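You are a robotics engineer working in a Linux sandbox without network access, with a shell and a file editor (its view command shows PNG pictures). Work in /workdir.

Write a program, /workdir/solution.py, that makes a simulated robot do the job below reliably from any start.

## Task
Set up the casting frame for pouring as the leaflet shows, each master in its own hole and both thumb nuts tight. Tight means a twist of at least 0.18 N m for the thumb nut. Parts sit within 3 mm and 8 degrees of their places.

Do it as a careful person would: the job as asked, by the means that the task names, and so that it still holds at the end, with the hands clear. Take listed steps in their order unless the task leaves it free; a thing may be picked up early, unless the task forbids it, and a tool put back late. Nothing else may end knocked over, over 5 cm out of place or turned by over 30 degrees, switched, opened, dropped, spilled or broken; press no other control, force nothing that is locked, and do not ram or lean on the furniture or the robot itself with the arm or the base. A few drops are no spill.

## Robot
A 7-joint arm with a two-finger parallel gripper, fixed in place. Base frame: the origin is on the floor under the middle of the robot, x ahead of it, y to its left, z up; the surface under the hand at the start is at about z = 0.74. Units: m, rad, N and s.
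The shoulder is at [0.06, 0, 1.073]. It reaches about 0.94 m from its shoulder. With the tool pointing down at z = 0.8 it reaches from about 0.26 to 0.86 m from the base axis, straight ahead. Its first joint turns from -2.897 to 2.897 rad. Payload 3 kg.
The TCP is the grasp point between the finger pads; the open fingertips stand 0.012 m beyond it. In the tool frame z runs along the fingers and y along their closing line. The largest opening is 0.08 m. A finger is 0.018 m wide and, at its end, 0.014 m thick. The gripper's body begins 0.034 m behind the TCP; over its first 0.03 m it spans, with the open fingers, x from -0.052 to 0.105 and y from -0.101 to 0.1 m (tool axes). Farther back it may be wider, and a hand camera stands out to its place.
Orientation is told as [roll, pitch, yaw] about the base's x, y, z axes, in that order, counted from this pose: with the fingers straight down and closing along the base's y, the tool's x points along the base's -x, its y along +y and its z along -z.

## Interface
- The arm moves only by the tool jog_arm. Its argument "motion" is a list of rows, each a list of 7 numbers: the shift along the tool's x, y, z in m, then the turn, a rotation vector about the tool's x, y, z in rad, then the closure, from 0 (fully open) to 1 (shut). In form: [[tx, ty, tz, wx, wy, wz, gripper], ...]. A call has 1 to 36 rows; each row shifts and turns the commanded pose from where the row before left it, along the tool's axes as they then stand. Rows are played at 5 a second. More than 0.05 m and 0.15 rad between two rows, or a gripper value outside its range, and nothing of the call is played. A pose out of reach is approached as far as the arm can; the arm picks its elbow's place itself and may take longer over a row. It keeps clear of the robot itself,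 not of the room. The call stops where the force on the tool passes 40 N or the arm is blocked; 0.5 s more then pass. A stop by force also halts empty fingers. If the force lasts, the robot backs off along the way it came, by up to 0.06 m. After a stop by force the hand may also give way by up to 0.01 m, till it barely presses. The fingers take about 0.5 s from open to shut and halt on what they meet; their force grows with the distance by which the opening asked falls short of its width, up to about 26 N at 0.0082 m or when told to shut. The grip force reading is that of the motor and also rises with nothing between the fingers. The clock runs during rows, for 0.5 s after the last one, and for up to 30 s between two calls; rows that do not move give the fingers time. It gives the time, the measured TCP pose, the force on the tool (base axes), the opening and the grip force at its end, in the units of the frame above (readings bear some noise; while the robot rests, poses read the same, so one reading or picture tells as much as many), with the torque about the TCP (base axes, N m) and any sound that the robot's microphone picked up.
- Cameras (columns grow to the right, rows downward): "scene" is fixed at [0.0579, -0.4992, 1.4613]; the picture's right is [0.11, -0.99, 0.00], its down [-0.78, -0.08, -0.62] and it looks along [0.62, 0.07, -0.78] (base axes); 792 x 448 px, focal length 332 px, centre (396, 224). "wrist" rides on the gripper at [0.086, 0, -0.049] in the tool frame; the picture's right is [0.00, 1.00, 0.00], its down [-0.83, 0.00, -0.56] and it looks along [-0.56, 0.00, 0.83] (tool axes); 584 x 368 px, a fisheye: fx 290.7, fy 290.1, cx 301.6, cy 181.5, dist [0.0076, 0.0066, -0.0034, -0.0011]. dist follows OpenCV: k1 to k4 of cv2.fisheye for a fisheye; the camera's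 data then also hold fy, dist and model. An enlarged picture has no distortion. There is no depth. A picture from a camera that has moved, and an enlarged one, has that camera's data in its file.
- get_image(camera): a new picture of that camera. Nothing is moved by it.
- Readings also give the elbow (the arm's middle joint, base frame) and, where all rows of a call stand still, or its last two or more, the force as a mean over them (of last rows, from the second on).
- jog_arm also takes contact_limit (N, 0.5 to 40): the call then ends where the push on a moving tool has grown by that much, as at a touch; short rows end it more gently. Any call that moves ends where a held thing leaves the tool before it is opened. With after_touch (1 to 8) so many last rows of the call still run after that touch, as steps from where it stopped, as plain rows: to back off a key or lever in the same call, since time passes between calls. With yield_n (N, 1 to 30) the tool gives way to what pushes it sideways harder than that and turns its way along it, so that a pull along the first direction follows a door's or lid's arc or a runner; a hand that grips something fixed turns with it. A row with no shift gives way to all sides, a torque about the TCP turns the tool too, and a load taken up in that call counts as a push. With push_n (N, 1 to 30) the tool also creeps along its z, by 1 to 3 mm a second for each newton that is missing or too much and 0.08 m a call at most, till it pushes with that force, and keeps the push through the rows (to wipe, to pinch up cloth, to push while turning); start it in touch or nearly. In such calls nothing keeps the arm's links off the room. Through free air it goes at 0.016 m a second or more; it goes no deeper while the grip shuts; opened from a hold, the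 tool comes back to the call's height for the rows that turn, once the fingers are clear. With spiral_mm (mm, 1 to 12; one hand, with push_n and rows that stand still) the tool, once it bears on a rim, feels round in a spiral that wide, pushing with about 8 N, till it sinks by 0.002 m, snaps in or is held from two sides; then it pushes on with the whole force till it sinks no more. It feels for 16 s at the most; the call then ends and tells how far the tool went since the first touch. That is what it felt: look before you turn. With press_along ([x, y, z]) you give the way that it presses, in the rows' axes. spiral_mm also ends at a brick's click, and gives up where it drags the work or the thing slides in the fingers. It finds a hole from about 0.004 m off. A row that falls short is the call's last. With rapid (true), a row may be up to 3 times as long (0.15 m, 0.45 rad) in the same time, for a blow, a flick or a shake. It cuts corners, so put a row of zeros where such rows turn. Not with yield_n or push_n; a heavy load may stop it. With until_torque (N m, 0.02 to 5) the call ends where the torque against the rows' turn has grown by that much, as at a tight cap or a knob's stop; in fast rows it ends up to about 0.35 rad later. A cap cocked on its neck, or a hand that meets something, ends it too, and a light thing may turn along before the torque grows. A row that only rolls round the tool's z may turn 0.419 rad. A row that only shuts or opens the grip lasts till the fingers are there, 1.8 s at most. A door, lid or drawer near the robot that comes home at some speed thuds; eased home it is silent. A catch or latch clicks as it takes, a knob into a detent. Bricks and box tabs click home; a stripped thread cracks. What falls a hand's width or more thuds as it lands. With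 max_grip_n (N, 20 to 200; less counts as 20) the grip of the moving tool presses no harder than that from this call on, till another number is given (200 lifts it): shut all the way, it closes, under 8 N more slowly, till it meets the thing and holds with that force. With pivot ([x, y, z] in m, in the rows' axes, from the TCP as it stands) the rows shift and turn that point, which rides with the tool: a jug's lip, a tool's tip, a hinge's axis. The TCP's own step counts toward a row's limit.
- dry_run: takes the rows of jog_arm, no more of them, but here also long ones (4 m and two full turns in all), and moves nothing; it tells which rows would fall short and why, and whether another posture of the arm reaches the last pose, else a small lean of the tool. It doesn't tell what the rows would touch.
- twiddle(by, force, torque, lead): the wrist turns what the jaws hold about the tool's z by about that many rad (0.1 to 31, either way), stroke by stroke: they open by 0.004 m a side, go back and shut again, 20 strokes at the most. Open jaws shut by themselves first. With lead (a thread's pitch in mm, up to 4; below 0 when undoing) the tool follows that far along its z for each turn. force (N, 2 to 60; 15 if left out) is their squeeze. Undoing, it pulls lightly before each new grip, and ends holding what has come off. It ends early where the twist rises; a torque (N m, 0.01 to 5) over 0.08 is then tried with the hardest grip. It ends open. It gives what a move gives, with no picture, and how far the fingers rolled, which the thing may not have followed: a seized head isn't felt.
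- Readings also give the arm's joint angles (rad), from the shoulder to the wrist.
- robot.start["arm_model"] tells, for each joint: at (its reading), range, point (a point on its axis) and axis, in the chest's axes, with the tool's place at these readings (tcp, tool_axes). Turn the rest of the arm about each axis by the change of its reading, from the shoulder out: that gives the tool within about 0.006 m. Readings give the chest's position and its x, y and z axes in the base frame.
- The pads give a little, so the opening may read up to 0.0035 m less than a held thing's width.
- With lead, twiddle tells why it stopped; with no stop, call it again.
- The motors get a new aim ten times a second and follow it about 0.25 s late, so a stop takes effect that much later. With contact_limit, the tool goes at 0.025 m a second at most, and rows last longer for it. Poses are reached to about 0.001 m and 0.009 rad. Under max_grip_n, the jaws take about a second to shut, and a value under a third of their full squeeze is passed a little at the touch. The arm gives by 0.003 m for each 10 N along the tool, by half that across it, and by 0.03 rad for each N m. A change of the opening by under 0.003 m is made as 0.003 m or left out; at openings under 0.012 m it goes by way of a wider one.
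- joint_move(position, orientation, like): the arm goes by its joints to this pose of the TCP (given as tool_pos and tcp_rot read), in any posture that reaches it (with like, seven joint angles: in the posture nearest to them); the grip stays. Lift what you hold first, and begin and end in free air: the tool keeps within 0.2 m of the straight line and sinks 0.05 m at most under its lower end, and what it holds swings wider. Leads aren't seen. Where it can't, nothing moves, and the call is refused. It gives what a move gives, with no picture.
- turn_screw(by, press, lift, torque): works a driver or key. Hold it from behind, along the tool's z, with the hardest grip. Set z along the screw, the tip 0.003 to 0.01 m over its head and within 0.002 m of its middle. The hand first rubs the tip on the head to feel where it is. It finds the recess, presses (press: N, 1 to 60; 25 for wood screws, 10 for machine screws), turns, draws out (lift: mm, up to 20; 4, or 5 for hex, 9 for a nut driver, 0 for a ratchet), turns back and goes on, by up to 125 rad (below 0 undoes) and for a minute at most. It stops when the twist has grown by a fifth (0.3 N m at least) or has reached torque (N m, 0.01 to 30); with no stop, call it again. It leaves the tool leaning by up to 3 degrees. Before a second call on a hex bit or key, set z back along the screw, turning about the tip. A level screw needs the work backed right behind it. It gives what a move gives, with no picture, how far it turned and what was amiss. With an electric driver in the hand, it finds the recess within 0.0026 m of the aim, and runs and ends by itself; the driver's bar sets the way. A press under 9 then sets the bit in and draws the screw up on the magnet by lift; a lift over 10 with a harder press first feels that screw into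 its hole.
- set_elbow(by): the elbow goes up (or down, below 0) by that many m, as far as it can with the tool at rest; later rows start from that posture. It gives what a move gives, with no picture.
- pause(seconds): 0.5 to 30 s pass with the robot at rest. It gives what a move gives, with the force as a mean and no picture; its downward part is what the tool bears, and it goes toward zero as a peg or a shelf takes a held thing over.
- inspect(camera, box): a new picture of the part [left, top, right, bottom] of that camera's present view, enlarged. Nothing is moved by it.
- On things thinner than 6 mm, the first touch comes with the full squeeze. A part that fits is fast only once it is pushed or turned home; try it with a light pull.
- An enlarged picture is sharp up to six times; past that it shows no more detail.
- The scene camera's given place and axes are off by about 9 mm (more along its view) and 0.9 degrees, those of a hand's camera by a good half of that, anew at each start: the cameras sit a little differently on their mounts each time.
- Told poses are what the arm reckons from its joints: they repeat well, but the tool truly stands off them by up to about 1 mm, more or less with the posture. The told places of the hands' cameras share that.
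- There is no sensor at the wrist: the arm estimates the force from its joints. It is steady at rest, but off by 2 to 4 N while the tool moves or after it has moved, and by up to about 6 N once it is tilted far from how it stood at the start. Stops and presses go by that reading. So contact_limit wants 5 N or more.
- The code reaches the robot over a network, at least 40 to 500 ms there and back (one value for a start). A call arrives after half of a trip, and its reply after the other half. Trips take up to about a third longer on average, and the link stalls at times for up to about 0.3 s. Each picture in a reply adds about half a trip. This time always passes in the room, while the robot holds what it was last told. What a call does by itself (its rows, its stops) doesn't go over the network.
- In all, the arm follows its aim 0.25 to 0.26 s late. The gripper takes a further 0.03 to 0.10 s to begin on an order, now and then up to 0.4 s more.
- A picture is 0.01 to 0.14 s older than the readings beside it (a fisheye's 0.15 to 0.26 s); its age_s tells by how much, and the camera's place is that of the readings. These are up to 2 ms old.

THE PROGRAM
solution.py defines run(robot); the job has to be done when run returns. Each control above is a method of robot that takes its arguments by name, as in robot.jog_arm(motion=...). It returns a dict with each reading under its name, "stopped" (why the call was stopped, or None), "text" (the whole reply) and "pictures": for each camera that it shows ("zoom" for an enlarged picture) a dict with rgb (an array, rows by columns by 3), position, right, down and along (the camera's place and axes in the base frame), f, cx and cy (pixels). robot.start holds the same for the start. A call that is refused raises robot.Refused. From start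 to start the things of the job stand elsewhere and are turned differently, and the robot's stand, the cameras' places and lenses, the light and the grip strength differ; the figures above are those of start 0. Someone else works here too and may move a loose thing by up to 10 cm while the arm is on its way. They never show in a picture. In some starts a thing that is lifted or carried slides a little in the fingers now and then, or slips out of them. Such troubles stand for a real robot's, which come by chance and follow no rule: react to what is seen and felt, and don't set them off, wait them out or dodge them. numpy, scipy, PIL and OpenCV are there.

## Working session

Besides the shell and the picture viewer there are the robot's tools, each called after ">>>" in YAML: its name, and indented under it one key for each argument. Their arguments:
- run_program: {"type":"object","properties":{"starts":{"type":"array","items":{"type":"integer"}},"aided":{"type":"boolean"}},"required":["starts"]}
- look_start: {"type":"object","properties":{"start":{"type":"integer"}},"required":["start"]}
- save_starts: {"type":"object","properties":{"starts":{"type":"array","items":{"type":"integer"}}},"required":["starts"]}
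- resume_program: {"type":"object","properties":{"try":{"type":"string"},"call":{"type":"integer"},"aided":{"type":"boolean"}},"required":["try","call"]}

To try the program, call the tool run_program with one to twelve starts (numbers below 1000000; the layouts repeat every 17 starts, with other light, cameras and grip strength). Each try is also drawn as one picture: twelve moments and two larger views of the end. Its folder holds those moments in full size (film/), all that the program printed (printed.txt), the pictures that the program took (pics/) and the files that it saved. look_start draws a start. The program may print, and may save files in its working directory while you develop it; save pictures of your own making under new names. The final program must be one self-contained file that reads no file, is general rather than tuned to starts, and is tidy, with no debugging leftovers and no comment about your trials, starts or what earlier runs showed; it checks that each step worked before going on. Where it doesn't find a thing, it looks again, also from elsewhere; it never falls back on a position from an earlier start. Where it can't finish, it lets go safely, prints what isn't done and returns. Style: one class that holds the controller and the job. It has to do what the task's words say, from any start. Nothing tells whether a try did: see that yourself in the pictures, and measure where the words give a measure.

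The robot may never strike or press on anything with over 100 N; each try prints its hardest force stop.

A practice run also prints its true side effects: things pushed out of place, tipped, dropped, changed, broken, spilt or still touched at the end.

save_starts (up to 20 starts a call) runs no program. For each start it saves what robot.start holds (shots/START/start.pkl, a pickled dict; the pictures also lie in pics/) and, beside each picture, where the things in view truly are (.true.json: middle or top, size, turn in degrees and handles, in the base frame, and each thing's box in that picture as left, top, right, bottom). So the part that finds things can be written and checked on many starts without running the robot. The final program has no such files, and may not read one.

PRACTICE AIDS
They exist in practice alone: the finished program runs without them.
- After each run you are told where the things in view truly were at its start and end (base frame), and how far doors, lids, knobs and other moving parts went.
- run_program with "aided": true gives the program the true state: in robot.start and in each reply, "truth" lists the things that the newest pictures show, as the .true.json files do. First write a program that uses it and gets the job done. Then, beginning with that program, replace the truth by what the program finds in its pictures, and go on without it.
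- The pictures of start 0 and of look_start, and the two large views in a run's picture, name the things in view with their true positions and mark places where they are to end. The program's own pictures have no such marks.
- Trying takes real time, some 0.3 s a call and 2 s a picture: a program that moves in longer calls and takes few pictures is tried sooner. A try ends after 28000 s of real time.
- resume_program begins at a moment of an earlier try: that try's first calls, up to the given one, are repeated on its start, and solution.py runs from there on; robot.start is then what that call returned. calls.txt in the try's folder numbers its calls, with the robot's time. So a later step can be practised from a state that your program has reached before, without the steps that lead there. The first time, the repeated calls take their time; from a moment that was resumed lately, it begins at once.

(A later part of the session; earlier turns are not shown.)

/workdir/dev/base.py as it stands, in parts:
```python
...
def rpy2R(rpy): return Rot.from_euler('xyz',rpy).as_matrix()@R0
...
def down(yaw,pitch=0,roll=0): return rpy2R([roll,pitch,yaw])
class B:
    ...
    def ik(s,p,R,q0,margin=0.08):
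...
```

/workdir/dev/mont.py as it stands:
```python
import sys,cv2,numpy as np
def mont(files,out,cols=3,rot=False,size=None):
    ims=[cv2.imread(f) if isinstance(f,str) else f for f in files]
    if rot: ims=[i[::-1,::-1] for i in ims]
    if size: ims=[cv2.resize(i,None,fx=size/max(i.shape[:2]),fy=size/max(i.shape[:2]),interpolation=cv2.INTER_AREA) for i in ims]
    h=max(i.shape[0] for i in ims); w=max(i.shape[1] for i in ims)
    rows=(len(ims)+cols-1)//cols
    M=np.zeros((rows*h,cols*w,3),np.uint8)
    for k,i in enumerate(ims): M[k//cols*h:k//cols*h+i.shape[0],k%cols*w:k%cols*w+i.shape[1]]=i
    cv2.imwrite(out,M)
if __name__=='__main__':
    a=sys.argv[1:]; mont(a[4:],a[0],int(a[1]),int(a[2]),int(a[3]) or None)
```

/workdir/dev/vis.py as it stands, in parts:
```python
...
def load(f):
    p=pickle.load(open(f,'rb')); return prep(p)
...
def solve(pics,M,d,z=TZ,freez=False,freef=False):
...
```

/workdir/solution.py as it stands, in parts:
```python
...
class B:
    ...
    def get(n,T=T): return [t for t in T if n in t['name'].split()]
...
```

View /workdir/m.png

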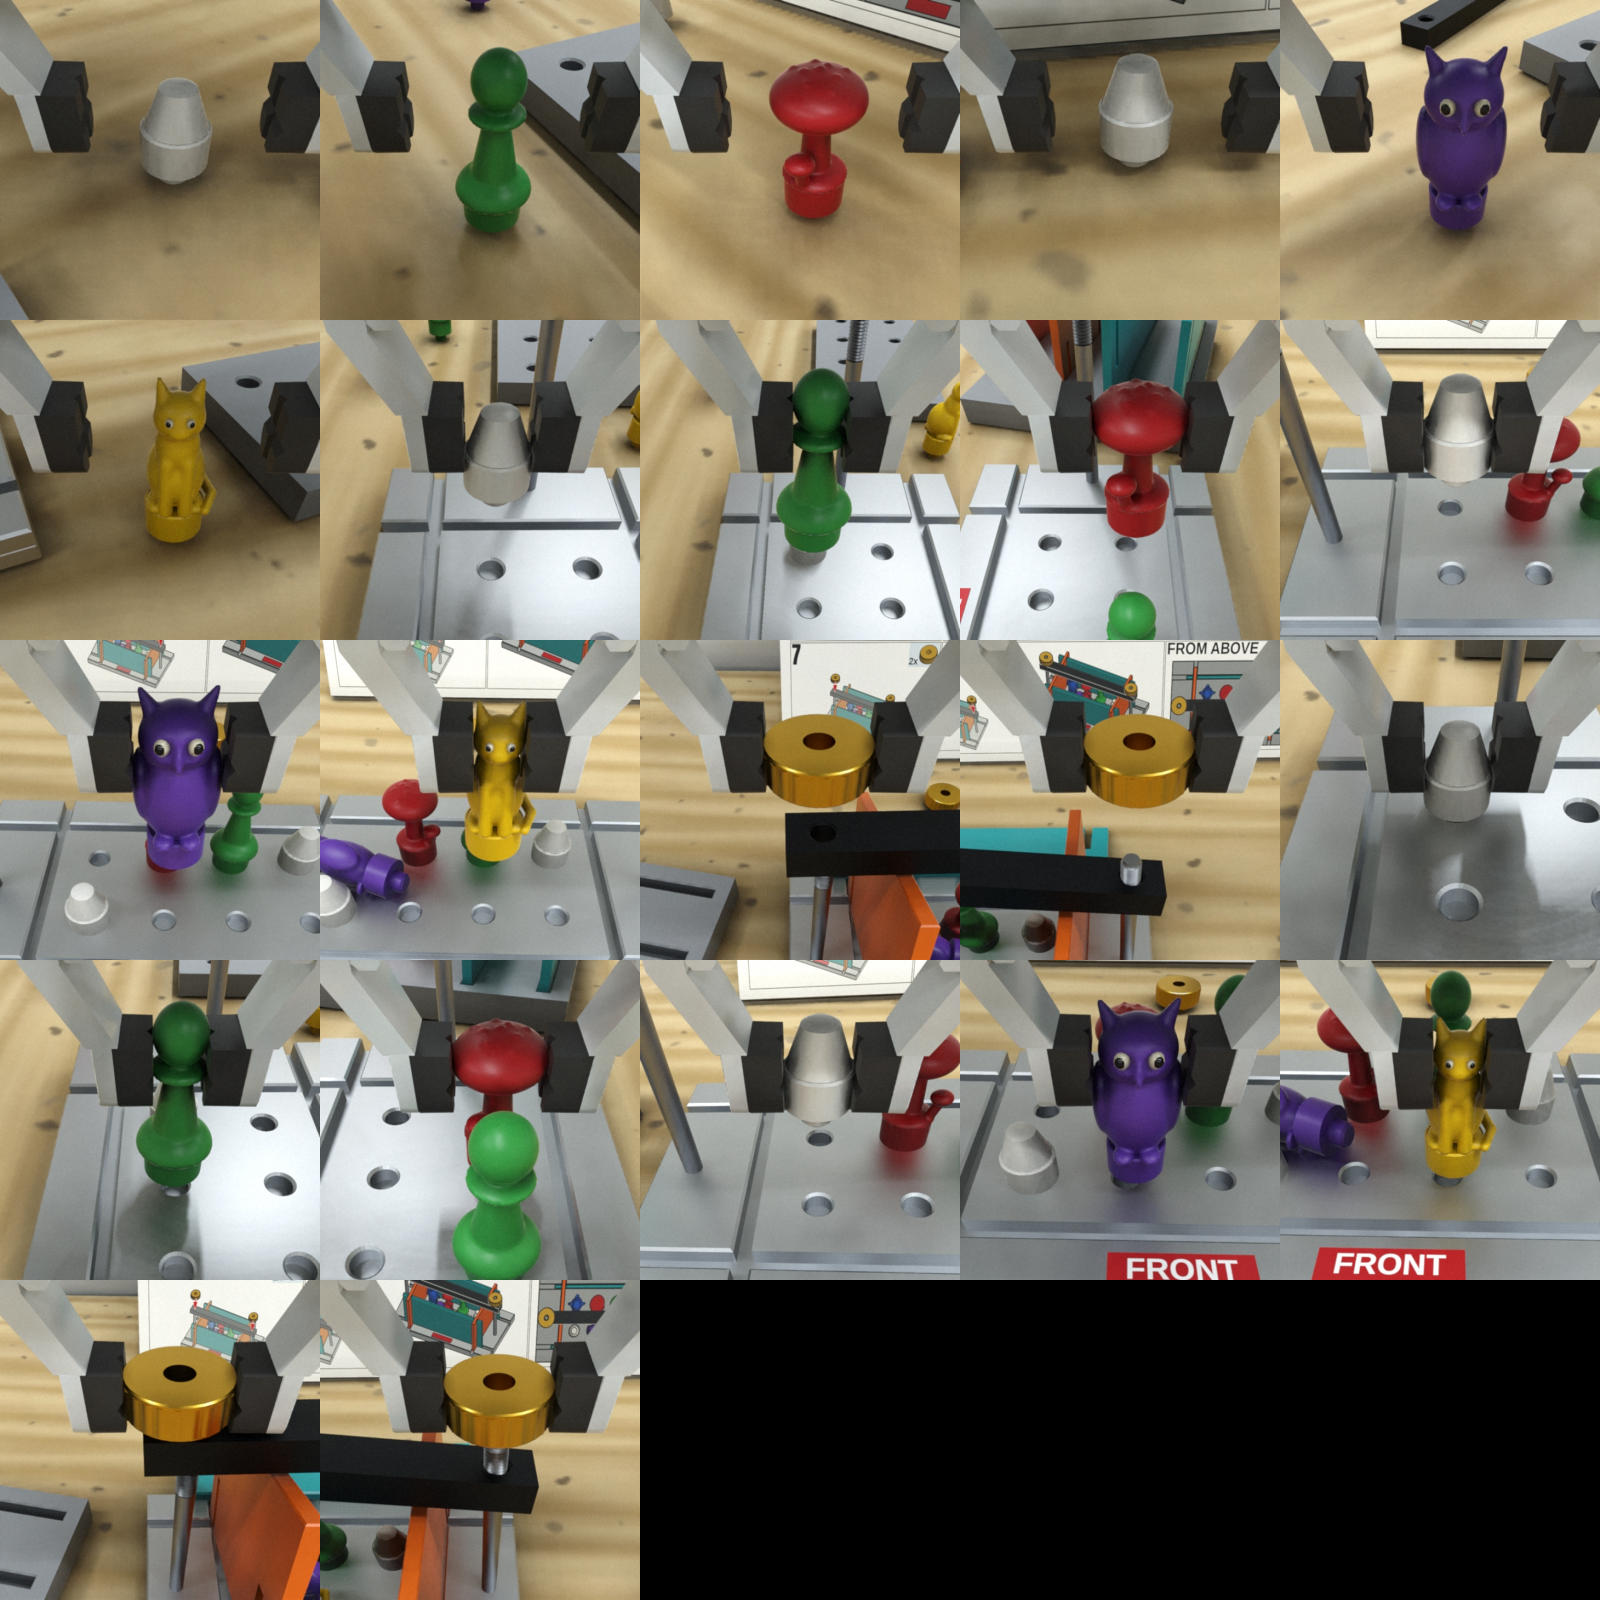

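```bash
cd /workdir
python3 - <<'E'
import pickle,json,glob,numpy as np
for k in range(17):
    s=pickle.load(open(f'shots/{k}/start.pkl','rb'))
    T={}
    for f in glob.glob(f'shots/{k}/pics/*.true.json'):
        for t in json.load(open(f))['things']: T[(t['name'],tuple(t['centre']))]=t
    T=list(T.values()); P=np.array([t['centre'] for t in T]); az=np.degrees(np.arctan2(P[:,1],P[:,0]-.06)); r=np.hypot(P[:,0]-.06,P[:,1])
    pl=[t for t in T if 'plate' in t['name']][0]; p=s['tool_pos']
    print(k,len(T),'tcp',np.round(p,2),'yaw',round(s['tcp_rot'][2],2),'az %.0f..%.0f r %.2f..%.2f'%(az.min(),az.max(),r.min(),r.max()),'plate',pl['centre'][:2],pl['yaw'],'cam',np.round(s['pictures']['scene']['position'],2))
E
python3 dev/mont.py m.png 4 0 400 $(for k in 1 2 4 6 7 8 9 10 11 12 13 14 15 16 3 5; do echo shots/$k/pics/000_scene.png; done)
```

```text
0 16 tcp [ 0.54 -0.01  1.03] yaw 0.0 az -45..26 r 0.42..0.83 plate [0.638, -0.043] -88.0 cam [ 0.06 -0.5   1.46]
1 16 tcp [0.47 0.29 1.1 ] yaw 0.0 az -44..18 r 0.39..0.89 plate [0.633, -0.095] -99.0 cam [ 0.23 -0.49  1.46]
2 16 tcp [0.38 0.3  1.06] yaw -0.0 az -45..27 r 0.43..0.85 plate [0.754, -0.118] 0.0 cam [ 0.06 -0.5   1.46]
3 16 tcp [ 0.41 -0.03  1.1 ] yaw 0.0 az -41..18 r 0.40..0.84 plate [0.615, -0.086] -95.0 cam [0.23 0.65 1.3 ]
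4 16 tcp [ 0.41 -0.26  1.08] yaw -0.0 az -34..31 r 0.45..0.90 plate [0.703, 0.005] 91.0 cam [0.05 0.49 1.46]
5 16 tcp [ 0.48 -0.18  1.1 ] yaw -0.0 az -38..35 r 0.43..0.77 plate [0.662, 0.012] -90.0 cam [ 0.23 -0.49  1.3 ]
6 16 tcp [ 0.37 -0.31  1.11] yaw 0.0 az -48..22 r 0.45..0.86 plate [0.667, -0.075] -91.0 cam [0.22 0.49 1.3 ]
7 16 tcp [0.4  0.09 1.13] yaw 0.0 az -51..16 r 0.45..0.86 plate [0.656, -0.209] -94.0 cam [ 0.41 -0.49  1.3 ]
8 16 tcp [0.31 0.47 1.11] yaw 0.0 az 7..78 r 0.44..0.88 plate [0.532, 0.5] -42.0 cam [0.4  0.65 1.46]
9 16 tcp [0.48 0.18 1.03] yaw 0.0 az -52..17 r 0.41..0.89 plate [0.7, -0.129] -86.0 cam [ 0.06 -0.5   1.3 ]
10 16 tcp [0.43 0.16 1.05] yaw 0.0 az -39..37 r 0.35..0.83 plate [0.66, 0.015] -90.0 cam [ 0.23 -0.64  1.46]
11 16 tcp [0.39 0.13 1.07] yaw -0.0 az -26..40 r 0.32..0.81 plate [0.65, 0.17] -93.0 cam [ 0.4  -0.49  1.46]
12 16 tcp [ 0.48 -0.05  1.05] yaw -0.0 az -44..27 r 0.45..0.85 plate [0.646, -0.008] -82.0 cam [0.23 0.64 1.31]
13 16 tcp [ 0.43 -0.21  1.1 ] yaw -0.0 az -39..26 r 0.38..0.84 plate [0.676, -0.02] 1.0 cam [ 0.41 -0.64  1.46]
14 16 tcp [0.48 0.04 1.13] yaw 0.0 az -44..31 r 0.39..0.83 plate [0.67, -0.035] -89.0 cam [ 0.23 -0.64  1.31]
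15 16 tcp [0.48 0.1  1.04] yaw 0.0 az -45..18 r 0.38..0.82 plate [0.625, -0.065] -9.0 cam [ 0.06 -0.64  1.46]
16 16 tcp [0.38 0.01 1.13] yaw 0.0 az 11..79 r 0.41..0.87 plate [0.464, 0.54] -38.0 cam [0.4  0.64 1.46]
```

View /workdir/m.png

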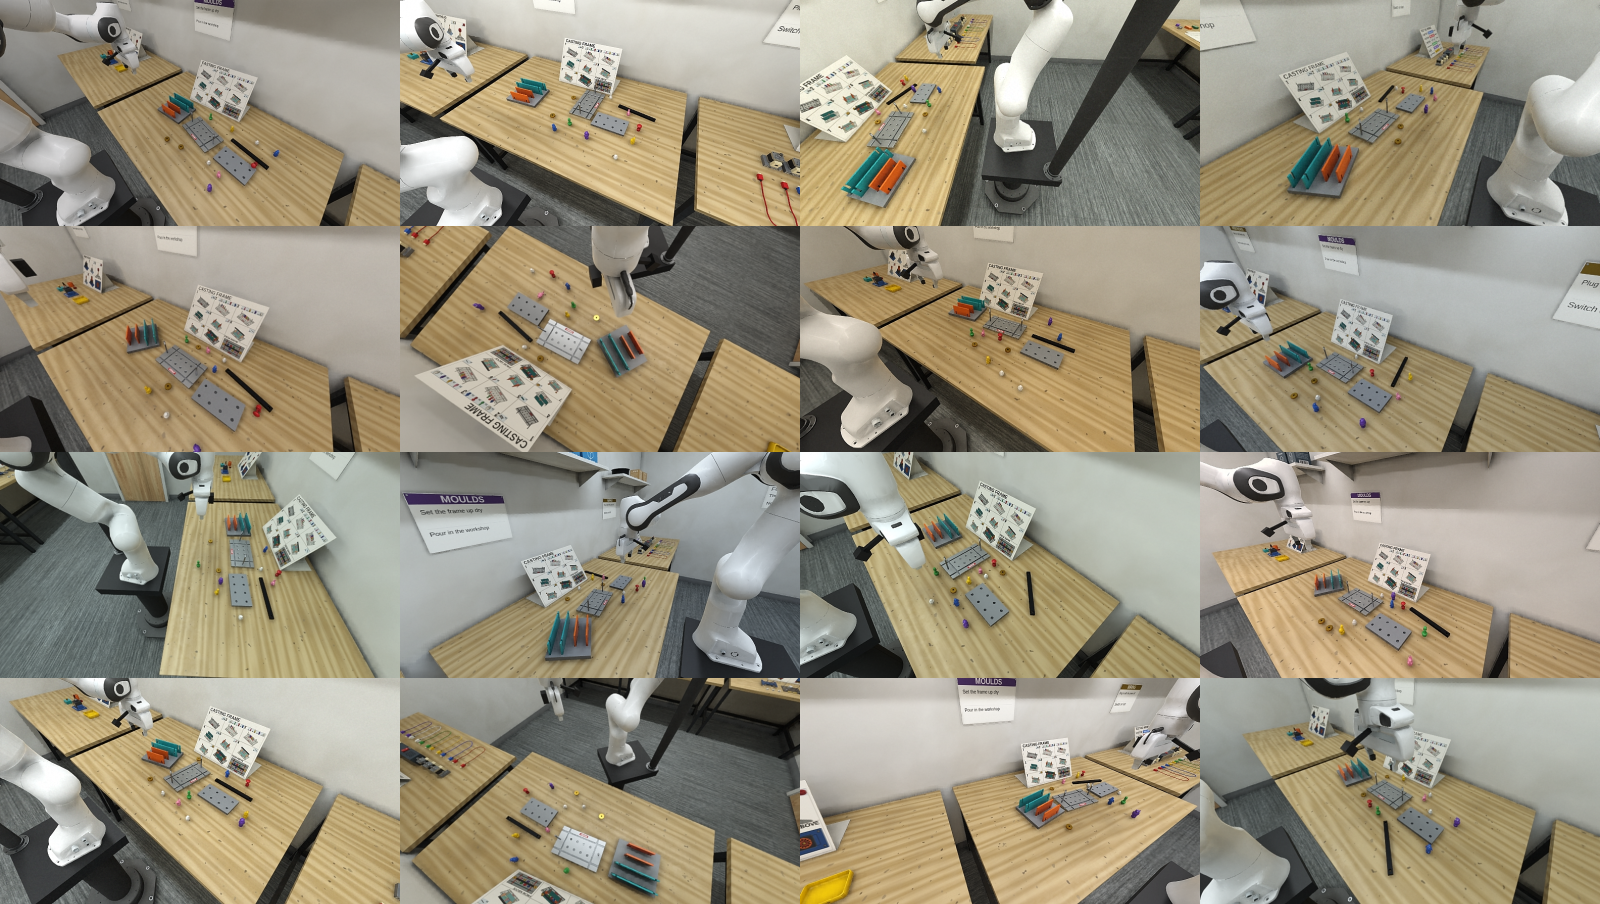

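```bash
cd /workdir; ls -l --time-style=full-iso runs/010_start0/pics | sed -n '2p;$p'; python3 - <<'E'
import pickle,json,glob,numpy as np,sys
sys.path.insert(0,'dev')
from base import *
def pol(P): return np.hypot(P[0]-.06,P[1]),np.degrees(np.arctan2(P[1],P[0]-.06))
for k in range(17):
    s=pickle.load(open(f'shots/{k}/start.pkl','rb'))
    T={}
    for f in glob.glob(f'shots/{k}/pics/*.true.json'):
        for t in json.load(open(f))['things']: T[(t['name'],tuple(t['centre']))]=t
    T=list(T.values()); g=lambda n:[t for t in T if n in t['name']]
    b=g('bar')[0]; r,az=pol(b['centre']); e=np.array([np.cos(np.radians(b['yaw'])),np.sin(np.radians(b['yaw']))])
    pl=g('plate')[0]; ep=np.array([np.cos(np.radians(pl['yaw'])),np.sin(np.radians(pl['yaw']))])
    c=s['pictures']['scene']; o=np.array(c['position']); a=np.array(c['along']); aim=o+a*(0.74-o[2])/a[2]
    print(k,'bar r %.3f rel %.0f near %.3f'%(r,(b['yaw']-az+90)%180-90,min(pol(b['centre'][:2]+sg*.1*e)[0] for sg in(1,-1))),'stud %.3f'%max(pol(pl['centre'][:2]+sg*.109*ep)[0] for sg in(1,-1)),'nuts',[round(float(pol(t['centre'])[0]),2) for t in g('nut')],'cones',[round(float(pol(t['centre'])[0]),2) for t in g('cone')],'walls %.2f'%max(pol(t['centre'])[0] for t in g('wall')),'far',[(t['name'][:3],round(float(pol(t['centre'])[0]),2)) for t in g('master') if pol(t['centre'])[0]>.79],'aim az %.0f plate az %.0f'%(pol(aim)[1],pol(pl['centre'])[1]))
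class R: start=s
b=B(R)
for z in(.755,.79,.85,.93):
    out=[]
    for tilt in(0,5,10,15,20,30,45):
        rs=np.arange(.75,.98,.002); P=np.c_[rs+.06,0*rs,0*rs+z]
        Q,e=b.ik(P,down(0,-np.radians(tilt)),np.tile([0,.6,0,1.5,0,.8,0],(len(rs),1)))
        ok=(e<3e-4); out.append((tilt,round(rs[ok].max(),3),round(rs[ok&(Q[:,3]>.75)].max(),3)))
    print(z,[tuple(map(float,o)) for o in out])
E
```

```text
-rw-r--r-- 1 agent agent    196 1970-01-01 00:00:00.000000000 +0000 000_scene.json
-rw-r--r-- 1 agent agent 338177 1970-01-01 00:00:00.000000000 +0000 555_wrist.png
0 bar r 0.541 rel -30 near 0.457 stud 0.601 nuts [0.42, 0.74] cones [0.75, 0.79] walls 0.68 far [('pen', 0.83)] aim az -38 plate az -4
1 bar r 0.755 rel -65 near 0.717 stud 0.592 nuts [0.43, 0.39] cones [0.83, 0.53] walls 0.69 far [('pen', 0.89)] aim az 5 plate az -9
2 bar r 0.853 rel -68 near 0.821 stud 0.812 nuts [0.71, 0.51] cones [0.57, 0.84] walls 0.74 far [('rab', 0.8)] aim az -18 plate az -10
3 bar r 0.748 rel -79 near 0.736 stud 0.579 nuts [0.43, 0.71] cones [0.62, 0.69] walls 0.67 far [('cat', 0.8), ('mus', 0.84)] aim az 21 plate az -9
4 bar r 0.796 rel 88 near 0.800 stud 0.653 nuts [0.52, 0.75] cones [0.45, 0.68] walls 0.65 far [('cat', 0.9), ('rab', 0.79), ('mus', 0.87)] aim az -76 plate az 0
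5 bar r 0.433 rel 82 near 0.431 stud 0.614 nuts [0.73, 0.5] cones [0.77, 0.69] walls 0.72 far [] aim az -3 plate az 1
6 bar r 0.838 rel -52 near 0.781 stud 0.632 nuts [0.5, 0.45] cones [0.76, 0.86] walls 0.72 far [('mus', 0.79)] aim az -24 plate az -7
7 bar r 0.858 rel -67 near 0.824 stud 0.669 nuts [0.77, 0.53] cones [0.5, 0.84] walls 0.67 far [('rab', 0.8), ('mus', 0.85)] aim az -11 plate az -19
8 bar r 0.787 rel -83 near 0.781 stud 0.699 nuts [0.82, 0.51] cones [0.82, 0.56] walls 0.69 far [('owl', 0.88)] aim az 60 plate az 47
9 bar r 0.781 rel -57 near 0.731 stud 0.690 nuts [0.53, 0.42] cones [0.51, 0.44] walls 0.75 far [('owl', 0.89), ('pen', 0.83)] aim az -18 plate az -11
10 bar r 0.819 rel 33 near 0.737 stud 0.613 nuts [0.46, 0.35] cones [0.71, 0.4] walls 0.62 far [('cat', 0.83)] aim az -6 plate az 1
11 bar r 0.696 rel -77 near 0.681 stud 0.658 nuts [0.44, 0.48] cones [0.59, 0.69] walls 0.81 far [] aim az 10 plate az 16
12 bar r 0.853 rel 17 near 0.758 stud 0.612 nuts [0.76, 0.68] cones [0.5, 0.77] walls 0.68 far [('cat', 0.8)] aim az -32 plate az -1
13 bar r 0.840 rel 77 near 0.823 stud 0.725 nuts [0.49, 0.75] cones [0.38, 0.66] walls 0.75 far [] aim az -14 plate az -2
14 bar r 0.828 rel -71 near 0.800 stud 0.629 nuts [0.39, 0.4] cones [0.72, 0.5] walls 0.70 far [] aim az 1 plate az -3
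15 bar r 0.731 rel -64 near 0.693 stud 0.678 nuts [0.41, 0.73] cones [0.44, 0.38] walls 0.70 far [('mus', 0.82)] aim az -22 plate az -7
16 bar r 0.759 rel -72 near 0.735 stud 0.685 nuts [0.49, 0.41] cones [0.53, 0.47] walls 0.78 far [('cat', 0.8), ('pen', 0.87)] aim az 48 plate az 53
0.755 [(0.0, 0.798, 0.79), (5.0, 0.814, 0.806), (10.0, 0.83, 0.822), (15.0, 0.844, 0.836), (20.0, 0.856, 0.848), (30.0, 0.874, 0.868), (45.0, 0.888, 0.88)]
0.79 [(0.0, 0.802, 0.796), (5.0, 0.82, 0.812), (10.0, 0.836, 0.828), (15.0, 0.85, 0.842), (20.0, 0.862, 0.854), (30.0, 0.884, 0.876), (45.0, 0.9, 0.892)]
0.85 [(0.0, 0.806, 0.8), (5.0, 0.824, 0.816), (10.0, 0.84, 0.834), (15.0, 0.856, 0.848), (20.0, 0.87, 0.862), (30.0, 0.894, 0.886), (45.0, 0.914, 0.906)]
0.93 [(0.0, 0.804, 0.796), (5.0, 0.822, 0.814), (10.0, 0.84, 0.832), (15.0, 0.856, 0.85), (20.0, 0.872, 0.864), (30.0, 0.898, 0.89), (45.0, 0.924, 0.918)]
```

```bash
cd /workdir/dev; python3 - <<'E'
from vis import *
from base import rpy2R
np.set_printoptions(precision=2,suppress=True,linewidth=170)
s=pickle.load(open('../shots/0/start.pkl','rb')); p=s['pictures']['wrist']; print({k:v for k,v in p.items() if k!='rgb'}, s['tool_pos'], s['tcp_rot'])
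fs=sorted(glob.glob('../runs/010_start0/pic_*.pkl'))
for f in fs[:16]+fs[50:60]:
    p=load(f); r=p['read']; R=rpy2R(r['tcp_rot']); t=np.array(r['tool_pos'])
    M=np.array([[0,1,0],[-0.8277,0,-0.5611],[-0.5611,0,0.8277]]).T
    print(p['tag'].ljust(14),'cam in tool',R.T@(p['o']-t)*1e3,'world diff',(t+R@[0.086,0,-0.049]-p['o'])*1e3,'rot',Rot.from_matrix(R@M@p['A'].T).as_rotvec()*1e3,'yaw',r['tcp_rot'][2])
print({k:v for k,v in p.items() if k not in('rgb','read')})
E
```

```text
{'position': array([ 0.45, -0.01,  1.08]), 'right': array([ 0.,  1., -0.]), 'down': array([0.83, 0.  , 0.56]), 'along': array([ 0.56, -0.  , -0.83]), 'f': 290.7, 'cx': 301.6, 'cy': 181.5, 'fy': 290.1, 'dist': array([ 0.01,  0.01, -0.  , -0.  ]), 'model': 'fisheye', 'age_s': 0.231} [0.5368, -0.0124, 1.0272] [0.0, 0.0, 0.0]
pre_cone       cam in tool [ 85.44   0.76 -48.9 ] world diff [-0.91 -0.26  0.1 ] rot [ 2.09 -1.24  0.93] yaw -0.66
at_cone        cam in tool [ 85.53   0.27 -48.71] world diff [-0.53  0.07  0.29] rot [ 1.66  0.62 -0.4 ] yaw -0.653
in_cone        cam in tool [ 85.65   0.46 -48.87] world diff [-0.55 -0.15  0.14] rot [ 2.6  -0.34  0.23] yaw -0.654
full           cam in tool [ 85.65   0.46 -48.87] world diff [-0.55 -0.15  0.14] rot [ 2.6  -0.34  0.23] yaw -0.654
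held_cone      cam in tool [ 86.26   0.76 -48.7 ] world diff [-0.75 -0.28  0.3 ] rot [ 3.28 -1.6   0.2 ] yaw -1.541
full           cam in tool [ 86.36   0.76 -48.7 ] world diff [-0.75 -0.38  0.3 ] rot [ 3.28 -1.6   0.2 ] yaw -1.541
over_cone      cam in tool [ 85.89   0.83 -48.64] world diff [-0.83  0.07  0.36] rot [ 1.37 -0.06  1.03] yaw -1.529
full           cam in tool [ 86.09   0.93 -48.57] world diff [-0.93 -0.13  0.43] rot [ 1.46 -1.65  0.76] yaw -1.529
full           cam in tool [ 85.89   0.92 -48.87] world diff [-0.93  0.07  0.13] rot [ 1.52 -1.1   0.25] yaw -1.529
pre_pawn       cam in tool [ 86.43   0.74 -48.64] world diff [-0.86 -0.04  0.36] rot [ 2.58 -1.72  0.74] yaw -2.051
at_pawn        cam in tool [ 86.37   0.88 -48.57] world diff [-0.95  0.08  0.43] rot [ 2.69 -0.74  0.04] yaw -2.052
in_pawn        cam in tool [ 86.37   0.88 -48.57] world diff [-0.95  0.08  0.43] rot [ 2.78 -0.77  0.06] yaw -2.052
full           cam in tool [ 86.37   0.88 -48.57] world diff [-0.95  0.08  0.43] rot [ 2.78 -0.77  0.06] yaw -2.052
held_pawn      cam in tool [ 86.22   0.92 -48.73] world diff [-0.91 -0.25  0.27] rot [ 3.13 -1.06  1.12] yaw -1.534
full           cam in tool [ 86.12   0.92 -48.73] world diff [-0.91 -0.15  0.27] rot [ 3.13 -1.06  1.12] yaw -1.534
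over_pawn      cam in tool [ 85.94   0.8  -49.02] world diff [-0.8   0.03 -0.03] rot [ 2.   -0.32  0.85] yaw -1.534
full           cam in tool [ 85.19   0.13 -48.85] world diff [-0.81 -0.16  0.16] rot [ 1.91 -0.39  1.31] yaw 0.035
over_cat       cam in tool [ 85.19   0.2  -48.94] world diff [-0.8  -0.23  0.06] rot [ 2.14  0.43 -0.69] yaw 0.033
full           cam in tool [ 85.17  -0.15 -48.7 ] world diff [-0.84  0.12  0.3 ] rot [ 1.52 -0.71 -0.8 ] yaw 0.037
full           cam in tool [ 85.26   0.04 -48.9 ] world diff [-0.73 -0.07  0.1 ] rot [ 1.42 -0.03  0.17] yaw 0.038
pre_long       cam in tool [ 86.21   0.72 -48.7 ] world diff [-0.74 -0.07  0.3 ] rot [ 2.72 -1.24  0.64] yaw -1.761
full           cam in tool [ 86.15   1.03 -49.  ] world diff [-1.04  0.05  0.  ] rot [ 2.34 -1.94  0.26] yaw -1.761
full           cam in tool [ 85.84   0.72 -48.7 ] world diff [-0.72  0.14  0.3 ] rot [ 3.13 -1.44  0.26] yaw -1.531
full           cam in tool [ 86.21   0.98 -48.6 ] world diff [-0.97 -0.24  0.4 ] rot [ 2.98 -2.93  0.48] yaw -1.538
full           cam in tool [ 86.01   0.98 -48.71] world diff [-0.98 -0.04  0.3 ] rot [ 2.68 -1.28  0.78] yaw -1.538
full           cam in tool [ 86.01   0.88 -48.8 ] world diff [-0.88 -0.04  0.2 ] rot [ 3.25 -1.95  0.11] yaw -1.538
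{'position': array([0.68, 0.04, 0.99]), 'right': array([ 1.  ,  0.03, -0.01]), 'down': array([ 0.03, -0.83,  0.56]), 'along': array([ 0.01, -0.56, -0.83]), 'f': 290.7, 'cx': 301.6, 'cy': 181.5, 'fy': 290.1, 'dist': array([ 0.01,  0.01, -0.  , -0.  ]), 'model': 'fisheye', 'age_s': 0.213, 'tag': 'full', 'A': array([[ 1.  ,  0.03,  0.01],
       [ 0.03, -0.83, -0.56],
       [-0.01,  0.56, -0.83]]), 'o': array([0.68, 0.04, 0.99])}
```

```bash
cd /workdir; df -h . | tail -1; mkdir -p src; cat > src/a_head.py <<'E'
"""Sets up the casting frame: masters, walls, clamp bar and thumb nuts, in the leaflet's order.

Every part is measured by fitting its shape to the wrist camera's pictures: on the table, in the
fingers and at its place. Poses are 4 x 4 matrices in m; the parts' dimensions are given in mm.
"""
from types import SimpleNamespace

import cv2
import numpy as np
from scipy import ndimage
from scipy.spatial import ConvexHull, cKDTree
from scipy.spatial.transform import Rotation

MM = 1e-3
UP = np.array([0.0, 0.0, 1.0])
SHOULDER = np.array([0.06, 0.0, 0.0])
FINGERS_DOWN = np.diag([-1.0, 1.0, -1.0, 1.0])


def pose(at=(0, 0, 0), turn=(0, 0, 0)):
    """The pose with this place and rotation vector."""
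    matrix = np.eye(4)
    matrix[:3, :3] = Rotation.from_rotvec(np.array(turn, float)).as_matrix()
    matrix[:3, 3] = at
    return matrix


def upright(at, yaw):
    return pose(at, yaw * UP)


def inverse(matrix):
    return np.linalg.inv(matrix)


def carry(matrix, points):
    return np.asarray(points, float) @ matrix[:3, :3].T + matrix[:3, 3]


def shifted(matrix, by):
    return pose(by) @ matrix


def turn_of(matrix):
    return Rotation.from_matrix(matrix[..., :3, :3]).as_rotvec()


def yaw_of(matrix):
    return np.arctan2(matrix[1, 0], matrix[0, 0])


def tilt_of(matrix):
    return np.arccos(np.clip(matrix[2, 2], -1, 1))


def wrap(angle):
    return (angle + np.pi) % (2 * np.pi) - np.pi


def norm(vectors):
    return np.linalg.norm(vectors, axis=-1)


def heading(angle):
    return np.array([np.cos(angle), np.sin(angle), 0.0])


def polar(point):
    """Bearing and distance from the shoulder's upright axis."""
    x, y = point[0] - SHOULDER[0], point[1] - SHOULDER[1]
    return np.arctan2(y, x), np.hypot(x, y)


def to_course(tool):
    """A tool pose as bearing, distance, height, lean (two numbers) and roll, in which paths are drawn."""
    bearing, distance = polar(tool[:3, 3])
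    local = upright((0, 0, 0), -bearing) @ tool @ FINGERS_DOWN
    axis = np.cross(UP, local[:3, 2])
    lean = axis / max(norm(axis), 1e-9) * tilt_of(local)
    roll = yaw_of(pose(turn=-lean) @ local)
    return np.array([bearing, distance, tool[2, 3], lean[0], lean[1], wrap(roll - MID_ROLL) + MID_ROLL])


def from_course(course):
    bearing, distance, height, side, forward, roll = course
    return (upright(SHOULDER + distance * heading(bearing) + height * UP, bearing)
            @ pose(turn=(side, forward, 0)) @ upright((0, 0, 0), roll) @ FINGERS_DOWN)


MID_ROLL = 0.785
CAMERA = pose((0.086, 0, -0.049))
CAMERA[:3, :3] = np.array([[0, -0.8277, -0.5611], [1, 0, 0], [0, -0.5611, 0.8277]]) / np.hypot(0.8277, 0.5611)
E
cat > src/c_arm.py <<'E'


class Unfinished(Exception):
    pass


class FrameSetter:
    """The controller and the job."""

    def __init__(self, robot):
        self.robot = robot
        self.reading = robot.start
        self.closure = 0.0
        self.offset = np.zeros(6)
        self.mount = np.eye(4)
        self.lens = self.make_view(robot.start["pictures"]["wrist"])

    # ---- The arm

    def told_pose(self):
        turn = Rotation.from_euler("xyz", self.reading["tcp_rot"]).as_rotvec()
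        return pose(self.reading["tool_pos"], turn) @ FINGERS_DOWN

    def tool(self):
        """The tool's pose in the frame in which the wrist camera's place is told."""
        tool = self.told_pose()
        tool[:3, :3] = pose(turn=self.offset[3:])[:3, :3] @ tool[:3, :3]
        return shifted(tool, self.offset[:3])

    def jog(self, path, step=0.045, rest=0, **options):
        """Goes through these poses in straight lines. Tells why it was stopped, or None."""
        rows, here = [], self.tool()
        for goal in path:
            move = inverse(here) @ goal
            shift, turn = move[:3, 3], turn_of(move)
            count = int(max(1, np.ceil(norm(shift) / step), np.ceil(norm(turn) / min(0.14, 12 * step))))
            for row in range(count):
                along = pose(turn=turn * row / count)[:3, :3].T @ shift / count
                rows.append([*map(float, along), *map(float, turn / count), self.closure])
            here = goal
        rows += [[0.0] * 6 + [self.closure]] * rest
        for first in range(0, len(rows), 36):
            self.reading = self.robot.jog_arm(motion=rows[first:first + 36], **options)
            if self.reading["stopped"]:
                break
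        return self.reading["stopped"]

    def set_opening(self, opening, **options):
        self.closure = float(np.clip(1 - opening / 0.08, 0, 1))
        self.jog([], rest=1, **options)

    def chain(self, angles):
        """Tool places and axes, and the joints' axes and points, for rows of joint angles."""
        model = self.robot.start["arm_model"]
        axes, origin = np.tile(np.eye(3), (len(angles), 1, 1)), np.tile(self.robot.start["chest position"], (len(angles), 1))
        joint_axes, joint_points = [], []
        for joint, (axis, point, at) in enumerate(zip(model["axis"], np.array(model["point"]), model["at"])):
            axis = np.array(axis) / norm(axis)
            joint_axes.append(axes @ axis)
            joint_points.append(axes @ point + origin)
            axes = axes @ Rotation.from_rotvec(np.outer(angles[:, joint] - at, axis)).as_matrix()
            origin = joint_points[-1] - axes @ point
        return (axes @ np.array(model["tcp"]) + origin, axes @ np.array(model["tool_axes"]).T,
                np.stack(joint_axes, 1), np.stack(joint_points, 1))

    def postures(self, tools):
        """Joint angles for these tool poses, and which of the poses are within easy reach."""
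        tools = np.array(tools)
        limits = np.array(self.robot.start["arm_model"]["range"]) + [0.15, -0.15]
        limits[3, 0] = 0.68
        usual = np.array([[course[0], 0.4, 0, 1.9, 0, 0.8, -course[5]] for course in map(to_course, tools)])
        angles = np.clip(usual, *limits.T)
        free = np.ones(angles.shape)
        for _ in range(40):
            place, axes, joint_axes, joint_points = self.chain(angles)
            error = np.c_[tools[:, :3, 3] - place, 0.3 * turn_of(tools[:, :3, :3] @ axes.transpose(0, 2, 1))]
            rates = np.concatenate([np.cross(joint_axes, place[:, None] - joint_points), 0.3 * joint_axes], 2)
            rates *= free[..., None]
            step = (rates @ np.linalg.solve(rates.transpose(0, 2, 1) @ rates + 2e-4 * np.eye(6), error[..., None]))[..., 0]
            wanted = angles + step / np.maximum(1, np.abs(step).max(1, keepdims=True) / 0.3)
            angles = np.clip(wanted, *limits.T)
            free = np.where(angles == wanted, 1.0, 0.3)
        return angles, (norm(error) < 0.7 * MM) & (np.abs(angles[:, 2]) < 0.7)

    # ---- Pictures

    def make_view(self, picture):
        told = pose(picture["position"])
        left, _, right = np.linalg.svd(np.array([picture["right"], picture["down"], picture["along"]]).T)
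        told[:3, :3] = left @ right
        return SimpleNamespace(rgb=picture["rgb"], told=told, tool=told @ inverse(CAMERA), opening=self.reading["width"],
                               focal=np.array([picture["f"], picture.get("fy", picture["f"])]), dist=picture.get("dist"),
                               centre=np.array([picture["cx"], picture["cy"]]), maps={})

    def snap(self, point=None, radius=None):
        """A wrist picture: the whole of it, or enlarged to this radius around a point."""
        if point is None:
            view = self.make_view(self.robot.get_image(camera="wrist")["pictures"]["wrist"])
        else:
            self.lens.told = self.tool() @ CAMERA
            size = np.array(self.lens.rgb.shape[1::-1])
            half = np.clip(self.lens.focal[0] * np.arctan(radius / norm(point - self.lens.told[:3, 3])), 48, 165)
            middle = np.clip(self.project(self.lens, point), half, size - half)
            box = [int(edge) for edge in (*(middle - half), *(middle + half))]
            view = self.make_view(self.robot.inspect(camera="wrist", box=box)["pictures"]["zoom"])
        told = self.told_pose()
        seen = np.r_[view.tool[:3, 3] - told[:3, 3], turn_of(view.tool @ inverse(told))]
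        self.offset += 0.4 * (seen - self.offset)
        return view

    def camera(self, view):
        return view.told @ self.mount

    def project(self, view, points):
        camera = self.camera(view)
        local = (np.asarray(points) - camera[:3, 3]) @ camera[:3, :3]
        if view.dist is None:
            return view.centre + view.focal * local[..., :2] / np.maximum(local[..., 2:], 1e-3)
        radius = norm(local[..., :2])[..., None] + 1e-12
        angle = np.arctan2(radius, local[..., 2:])
        bent = angle * np.polyval([*view.dist[::-1], 1], np.minimum(angle, 1.4) ** 2)
        return view.centre + view.focal * local[..., :2] * bent / radius

    def rays(self, view, pixels):
        flat = (np.asarray(pixels, float) - view.centre) / view.focal
        if view.dist is not None:
            bent = angle = norm(flat)[..., None] + 1e-12
            for _ in range(5):
                angle = bent / np.polyval([*view.dist[::-1], 1], angle ** 2)
            flat = flat * np.tan(np.minimum(angle, 1.5)) / bent
        local = np.concatenate([flat, np.ones_like(flat[..., :1])], -1)
        return local / norm(local)[..., None] @ self.camera(view)[:3, :3].T

    def on_level(self, view, pixels, height):
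        origin, rays = self.camera(view)[:3, 3], self.rays(view, pixels)
        return origin + rays * (height - origin[2]) / np.minimum(rays[..., 2:], -1e-3)
E
cat > dev/collect.py <<'E'

import pickle,time
def dump(v,tag,n=[0]):
    n[0]+=1; d=dict(vars(v)); d['maps']={}; d['rgb']=cv2.imencode('.png',v.rgb)[1]; d['tag']=tag
    pickle.dump(d,open(f'v_{n[0]:03d}_{tag}.pkl','wb'))
def run(robot):
    s=FrameSetter(robot); t0=time.time()
    T={(t['name'],tuple(t['centre'])):t for t in robot.start['truth']}
    devs=[]
    def travel(goal):
        a,b=to_course(s.tool()),to_course(goal)
        n=int(max(1,np.ceil(max(abs(b[0]-a[0])*max(a[1],b[1])+norm((b-a)[1:3]),(abs(b[5]-a[5]+b[0]-a[0])+norm((b-a)[3:5]))/3.2)/0.042)))
        far=abs(b[0]-a[0])>0.25 and max(a[1],b[1])>0.65
        path=[]
        for f in np.arange(1,n+1)/n:
            c=a+(b-a)*f
            if far: c[1]-=min(0.1,0.3*np.sin(np.pi*f))
            path.append(from_course(c))
        st=s.jog(path,rest=2); e=inverse(goal)@s.tool()
        q,ok=s.postures([goal])
        devs.append([norm(e[:3,3])*1e3,norm(turn_of(e))*1e3,*(np.array(s.reading['joint angles'])-q[0])])
        if st or devs[-1][0]>3: print('travel',st,np.round(b,2),np.round(devs[-1],2),s.reading['joint angles'])
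    def view_pose(P,d,side,pitch):
        az=polar(P)[0]; R=upright((0,0,0),az+side)@pose(turn=(0,pitch,0))@FINGERS_DOWN
        c=R@CAMERA; return shifted(R,P-d*c[:3,2]-c[:3,3])
    pl=[t for t in T.values() if 'plate' in t['name']][0]; C=np.array([*pl['centre'][:2],0.756]); az0=polar(C)[0]
    pickle.dump({k:v for k,v in robot.start.items()},open('start.pkl','wb'))
    for a in np.radians([40,20,0,-20,-40]):
        travel(from_course([az0+a,0.5,0.99,0,0.15,0])); r=robot.get_image(camera='wrist'); dump(s.make_view(r['pictures']['wrist']),'survey')
        for t in r['truth']: T.setdefault((t['name'],tuple(t['centre'])),t)
    pickle.dump(list(T.values()),open('truth.pkl','wb'))
    for side,pitch,d in [(-1.5,0.15,.26),(-0.7,0.5,.27),(0,-0.15,.28),(0.7,0.3,.27),(1.6,0.1,.26),(2.6,0.45,.27)]:
        g=view_pose(C,d,side,pitch)
        if s.postures([g])[1][0]: travel(g); dump(s.snap(C,0.14),'plate')
    for k,t in enumerate(sorted(T.values(),key=lambda t:polar(t['centre'])[0])):
        if 'plate' in t['name']: continue
        P=np.array(t['centre']); big=t['size'][0]>0.1; nm=t['name'].split()[0 if 'master' in t['name'] or 'wall' in t['name'] else 1]
        for opts in ([(0,-0.25),(0,-0.45),(0,-0.6)],[(1.0,0.1),(0.8,-0.1),(0.6,-0.3),(0.4,-0.5)],[(-1.0,0.1),(-0.8,-0.1),(-0.6,-0.3),(-0.4,-0.5)]):
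            G=[view_pose(P,d,*o) for o in opts for d in(0.24,0.3)]; ok=s.postures(G)[1]
            G=[g for g,o in zip(G,ok) if o and g[2,3]>0.875 and (g@CAMERA)[2,3]>0.9 and (polar(g[:3,3])[1]<0.76 or abs(polar(P)[0]-az0)>0.35)]
            if G: travel(G[0]); dump(s.snap(P,t['size'][0]*0.6 if big else 0.045),f'{k}{nm}')
    g=from_course([az0,0.6,0.98,0,-0.3,0]); travel(g); dump(s.snap(SHOULDER+0.86*heading(az0)+0.83*UP,0.2),'leaflet'); dump(s.snap(),'leafletfull')
    d=np.abs(devs); print('dev med',np.median(d,0).round(2),'max',d.max(0).round(2),'real',time.time()-t0)
E
cat src/a_head.py src/c_arm.py dev/collect.py > solution.py
```

```text
/dev/vda        252G  1.9G   80G   3% /
```

>>> run_program:
  starts: [24,36]
  aided: true

```text
start 24: the program ran to its end; ended at 238 s after 113 calls; force stops 0; side effects: none; picture: runs/011_start24/film.png
truly, at the start (base frame, m): casting plate middle [0.656, -0.209, 0.794], turned -94.0 degrees; locating cone middle [0.449, -0.32, 0.754], turned 143.0 degrees; owl master middle [0.437, -0.471, 0.77], turned -94.0 degrees; cat master middle [0.468, -0.193, 0.768], turned -139.0 degrees; rabbit master middle [0.808, -0.281, 0.767], turned -177.0 degrees; penguin master middle [0.721, -0.37, 0.767], turned -4.0 degrees; mushroom master middle [0.668, -0.599, 0.752], turned -73.0 degrees; pawn master middle [0.799, -0.13, 0.769], turned -44.0 degrees; locating cone middle [0.805, -0.383, 0.754], turned 156.0 degrees; long wall middle [0.689, 0.101, 0.782], turned -125.0 degrees; short wall middle [0.61, 0.157, 0.782], turned -125.0 degrees; long wall middle [0.728, 0.073, 0.782], turned -125.0 degrees; short wall middle [0.649, 0.129, 0.782], turned -125.0 degrees; clamp bar middle [0.734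, -0.531, 0.746], turned -105.0 degrees; thumb nut middle [0.803, -0.214, 0.747], turned 35.0 degrees; thumb nut middle [0.532, -0.242, 0.747], turned -161.0 degrees
truly, at the end (base frame, m): casting plate middle [0.656, -0.209, 0.794], turned -94.0 degrees; locating cone middle [0.449, -0.32, 0.754], turned 143.0 degrees; owl master middle [0.437, -0.471, 0.77], turned -94.0 degrees; cat master middle [0.468, -0.193, 0.768], turned -139.0 degrees; rabbit master middle [0.808, -0.281, 0.767], turned -177.0 degrees; penguin master middle [0.721, -0.37, 0.767], turned -4.0 degrees; mushroom master middle [0.668, -0.599, 0.752], turned -73.0 degrees; pawn master middle [0.799, -0.13, 0.769], turned -44.0 degrees; locating cone middle [0.805, -0.383, 0.754], turned 156.0 degrees; long wall middle [0.689, 0.101, 0.782], turned -125.0 degrees; short wall middle [0.61, 0.157, 0.782], turned -125.0 degrees; long wall middle [0.728, 0.073, 0.782], turned -125.0 degrees; short wall middle [0.649, 0.129, 0.782], turned -125.0 degrees; clamp bar middle [0.734, -0.531, 0.746], turned -105.0 degrees; thumb nut middle [0.803, -0.214, 0.747], turned 35.0 degrees; thumb nut middle [0.532, -0.242, 0.747], turned -161.0 degrees
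dev med [0.72 4.03 0.26 0.01 0.33 0.   0.13 0.01 0.08] max [2.44 8.52 0.74 0.12 0.75 0.02 0.58 0.07 0.33] real 107.05791115760803

start 36: the program ran to its end; ended at 228 s after 117 calls; force stops 0; side effects: none; picture: runs/011_start36/film.png
truly, at the start (base frame, m): casting plate middle [0.754, -0.118, 0.794], turned 0.0 degrees; locating cone middle [0.465, -0.407, 0.754], turned -129.0 degrees; owl master middle [0.513, -0.228, 0.77], turned 154.0 degrees; cat master middle [0.583, -0.457, 0.768], turned -13.0 degrees; rabbit master middle [0.764, -0.38, 0.767], turned 102.0 degrees; penguin master middle [0.49, -0.044, 0.767], turned -159.0 degrees; mushroom master middle [0.677, -0.465, 0.765], turned -29.0 degrees; pawn master middle [0.557, -0.1, 0.769], turned 117.0 degrees; locating cone middle [0.868, -0.227, 0.754], turned -2.0 degrees; long wall middle [0.691, 0.286, 0.782], turned -85.0 degrees; short wall middle [0.595, 0.278, 0.782], turned -85.0 degrees; long wall middle [0.739, 0.29, 0.782], turned -85.0 degrees; short wall middle [0.643, 0.282, 0.782], turned -85.0 degrees; clamp bar middle [0.803, -0.419, 0.746], turned -98.0 degrees; thumb nut middle [0.767, -0.002, 0.747], turned -49.0 degrees; thumb nut middle [0.574, 0.028, 0.747], turned -119.0 degrees
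truly, at the end (base frame, m): casting plate middle [0.754, -0.118, 0.794], turned 0.0 degrees; owl master middle [0.513, -0.228, 0.77], turned 154.0 degrees; cat master middle [0.583, -0.457, 0.768], turned -13.0 degrees; rabbit master middle [0.764, -0.38, 0.767], turned 102.0 degrees; penguin master middle [0.49, -0.044, 0.767], turned -159.0 degrees; mushroom master middle [0.677, -0.465, 0.765], turned -29.0 degrees; pawn master middle [0.557, -0.1, 0.769], turned 117.0 degrees; locating cone middle [0.868, -0.227, 0.754], turned -2.0 degrees; long wall middle [0.691, 0.286, 0.782], turned -85.0 degrees; short wall middle [0.595, 0.278, 0.782], turned -85.0 degrees; long wall middle [0.739, 0.29, 0.782], turned -85.0 degrees; short wall middle [0.643, 0.282, 0.782], turned -85.0 degrees; clamp bar middle [0.803, -0.419, 0.746], turned -98.0 degrees; thumb nut middle [0.767, -0.002, 0.747], turned -49.0 degrees; thumb nut middle [0.574, 0.028, 0.747], turned -119.0 degrees; master holder middle [0.655, -0.305, 0.748], turned -90.0 degrees
dev med [0.61 4.65 0.43 0.03 0.45 0.01 0.25 0.02 0.15] max [ 2.23 10.    0.81  0.16  0.9   0.06  0.66  0.23  0.39] real 108.75637364387512
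```

```bash
cd /workdir/dev; cat > pv.py <<'E'
import sys,pickle,glob,cv2,numpy as np
from mont import mont
def pv(out,cols,size,pats,rot=True):
    fs=[f for p in pats for f in sorted(glob.glob(p))]
    mont([np.ascontiguousarray(cv2.imdecode(pickle.load(open(f,'rb'))['rgb'],1)[...,::-1]) for f in fs],out,cols,rot,size); print(len(fs))
if __name__=='__main__':
    a=sys.argv[1:]; pv(a[0],int(a[1]),int(a[2]) or None,a[3:])
E
python3 pv.py ../m.png 3 500 '../runs/011_start24/v_*survey*' '../runs/011_start24/v_*leafletfull*' '../runs/011_start36/v_00[3]*' '../runs/011_start36/v_*leaflet*' ; python3 mont.py ../m1.png 2 0 700 ../runs/011_start24/film/0[1-2]*.png ../shots/4/pics/000_scene.png ../shots/16/pics/000_scene.png; ls ../runs/011_start24/film
```

```text
9
00_0s.png
01_11s.png
02_34s.png
03_55s.png
04_75s.png
05_88s.png
06_112s.png
07_129s.png
08_156s.png
09_179s.png
10_219s.png
11_238s.png
```

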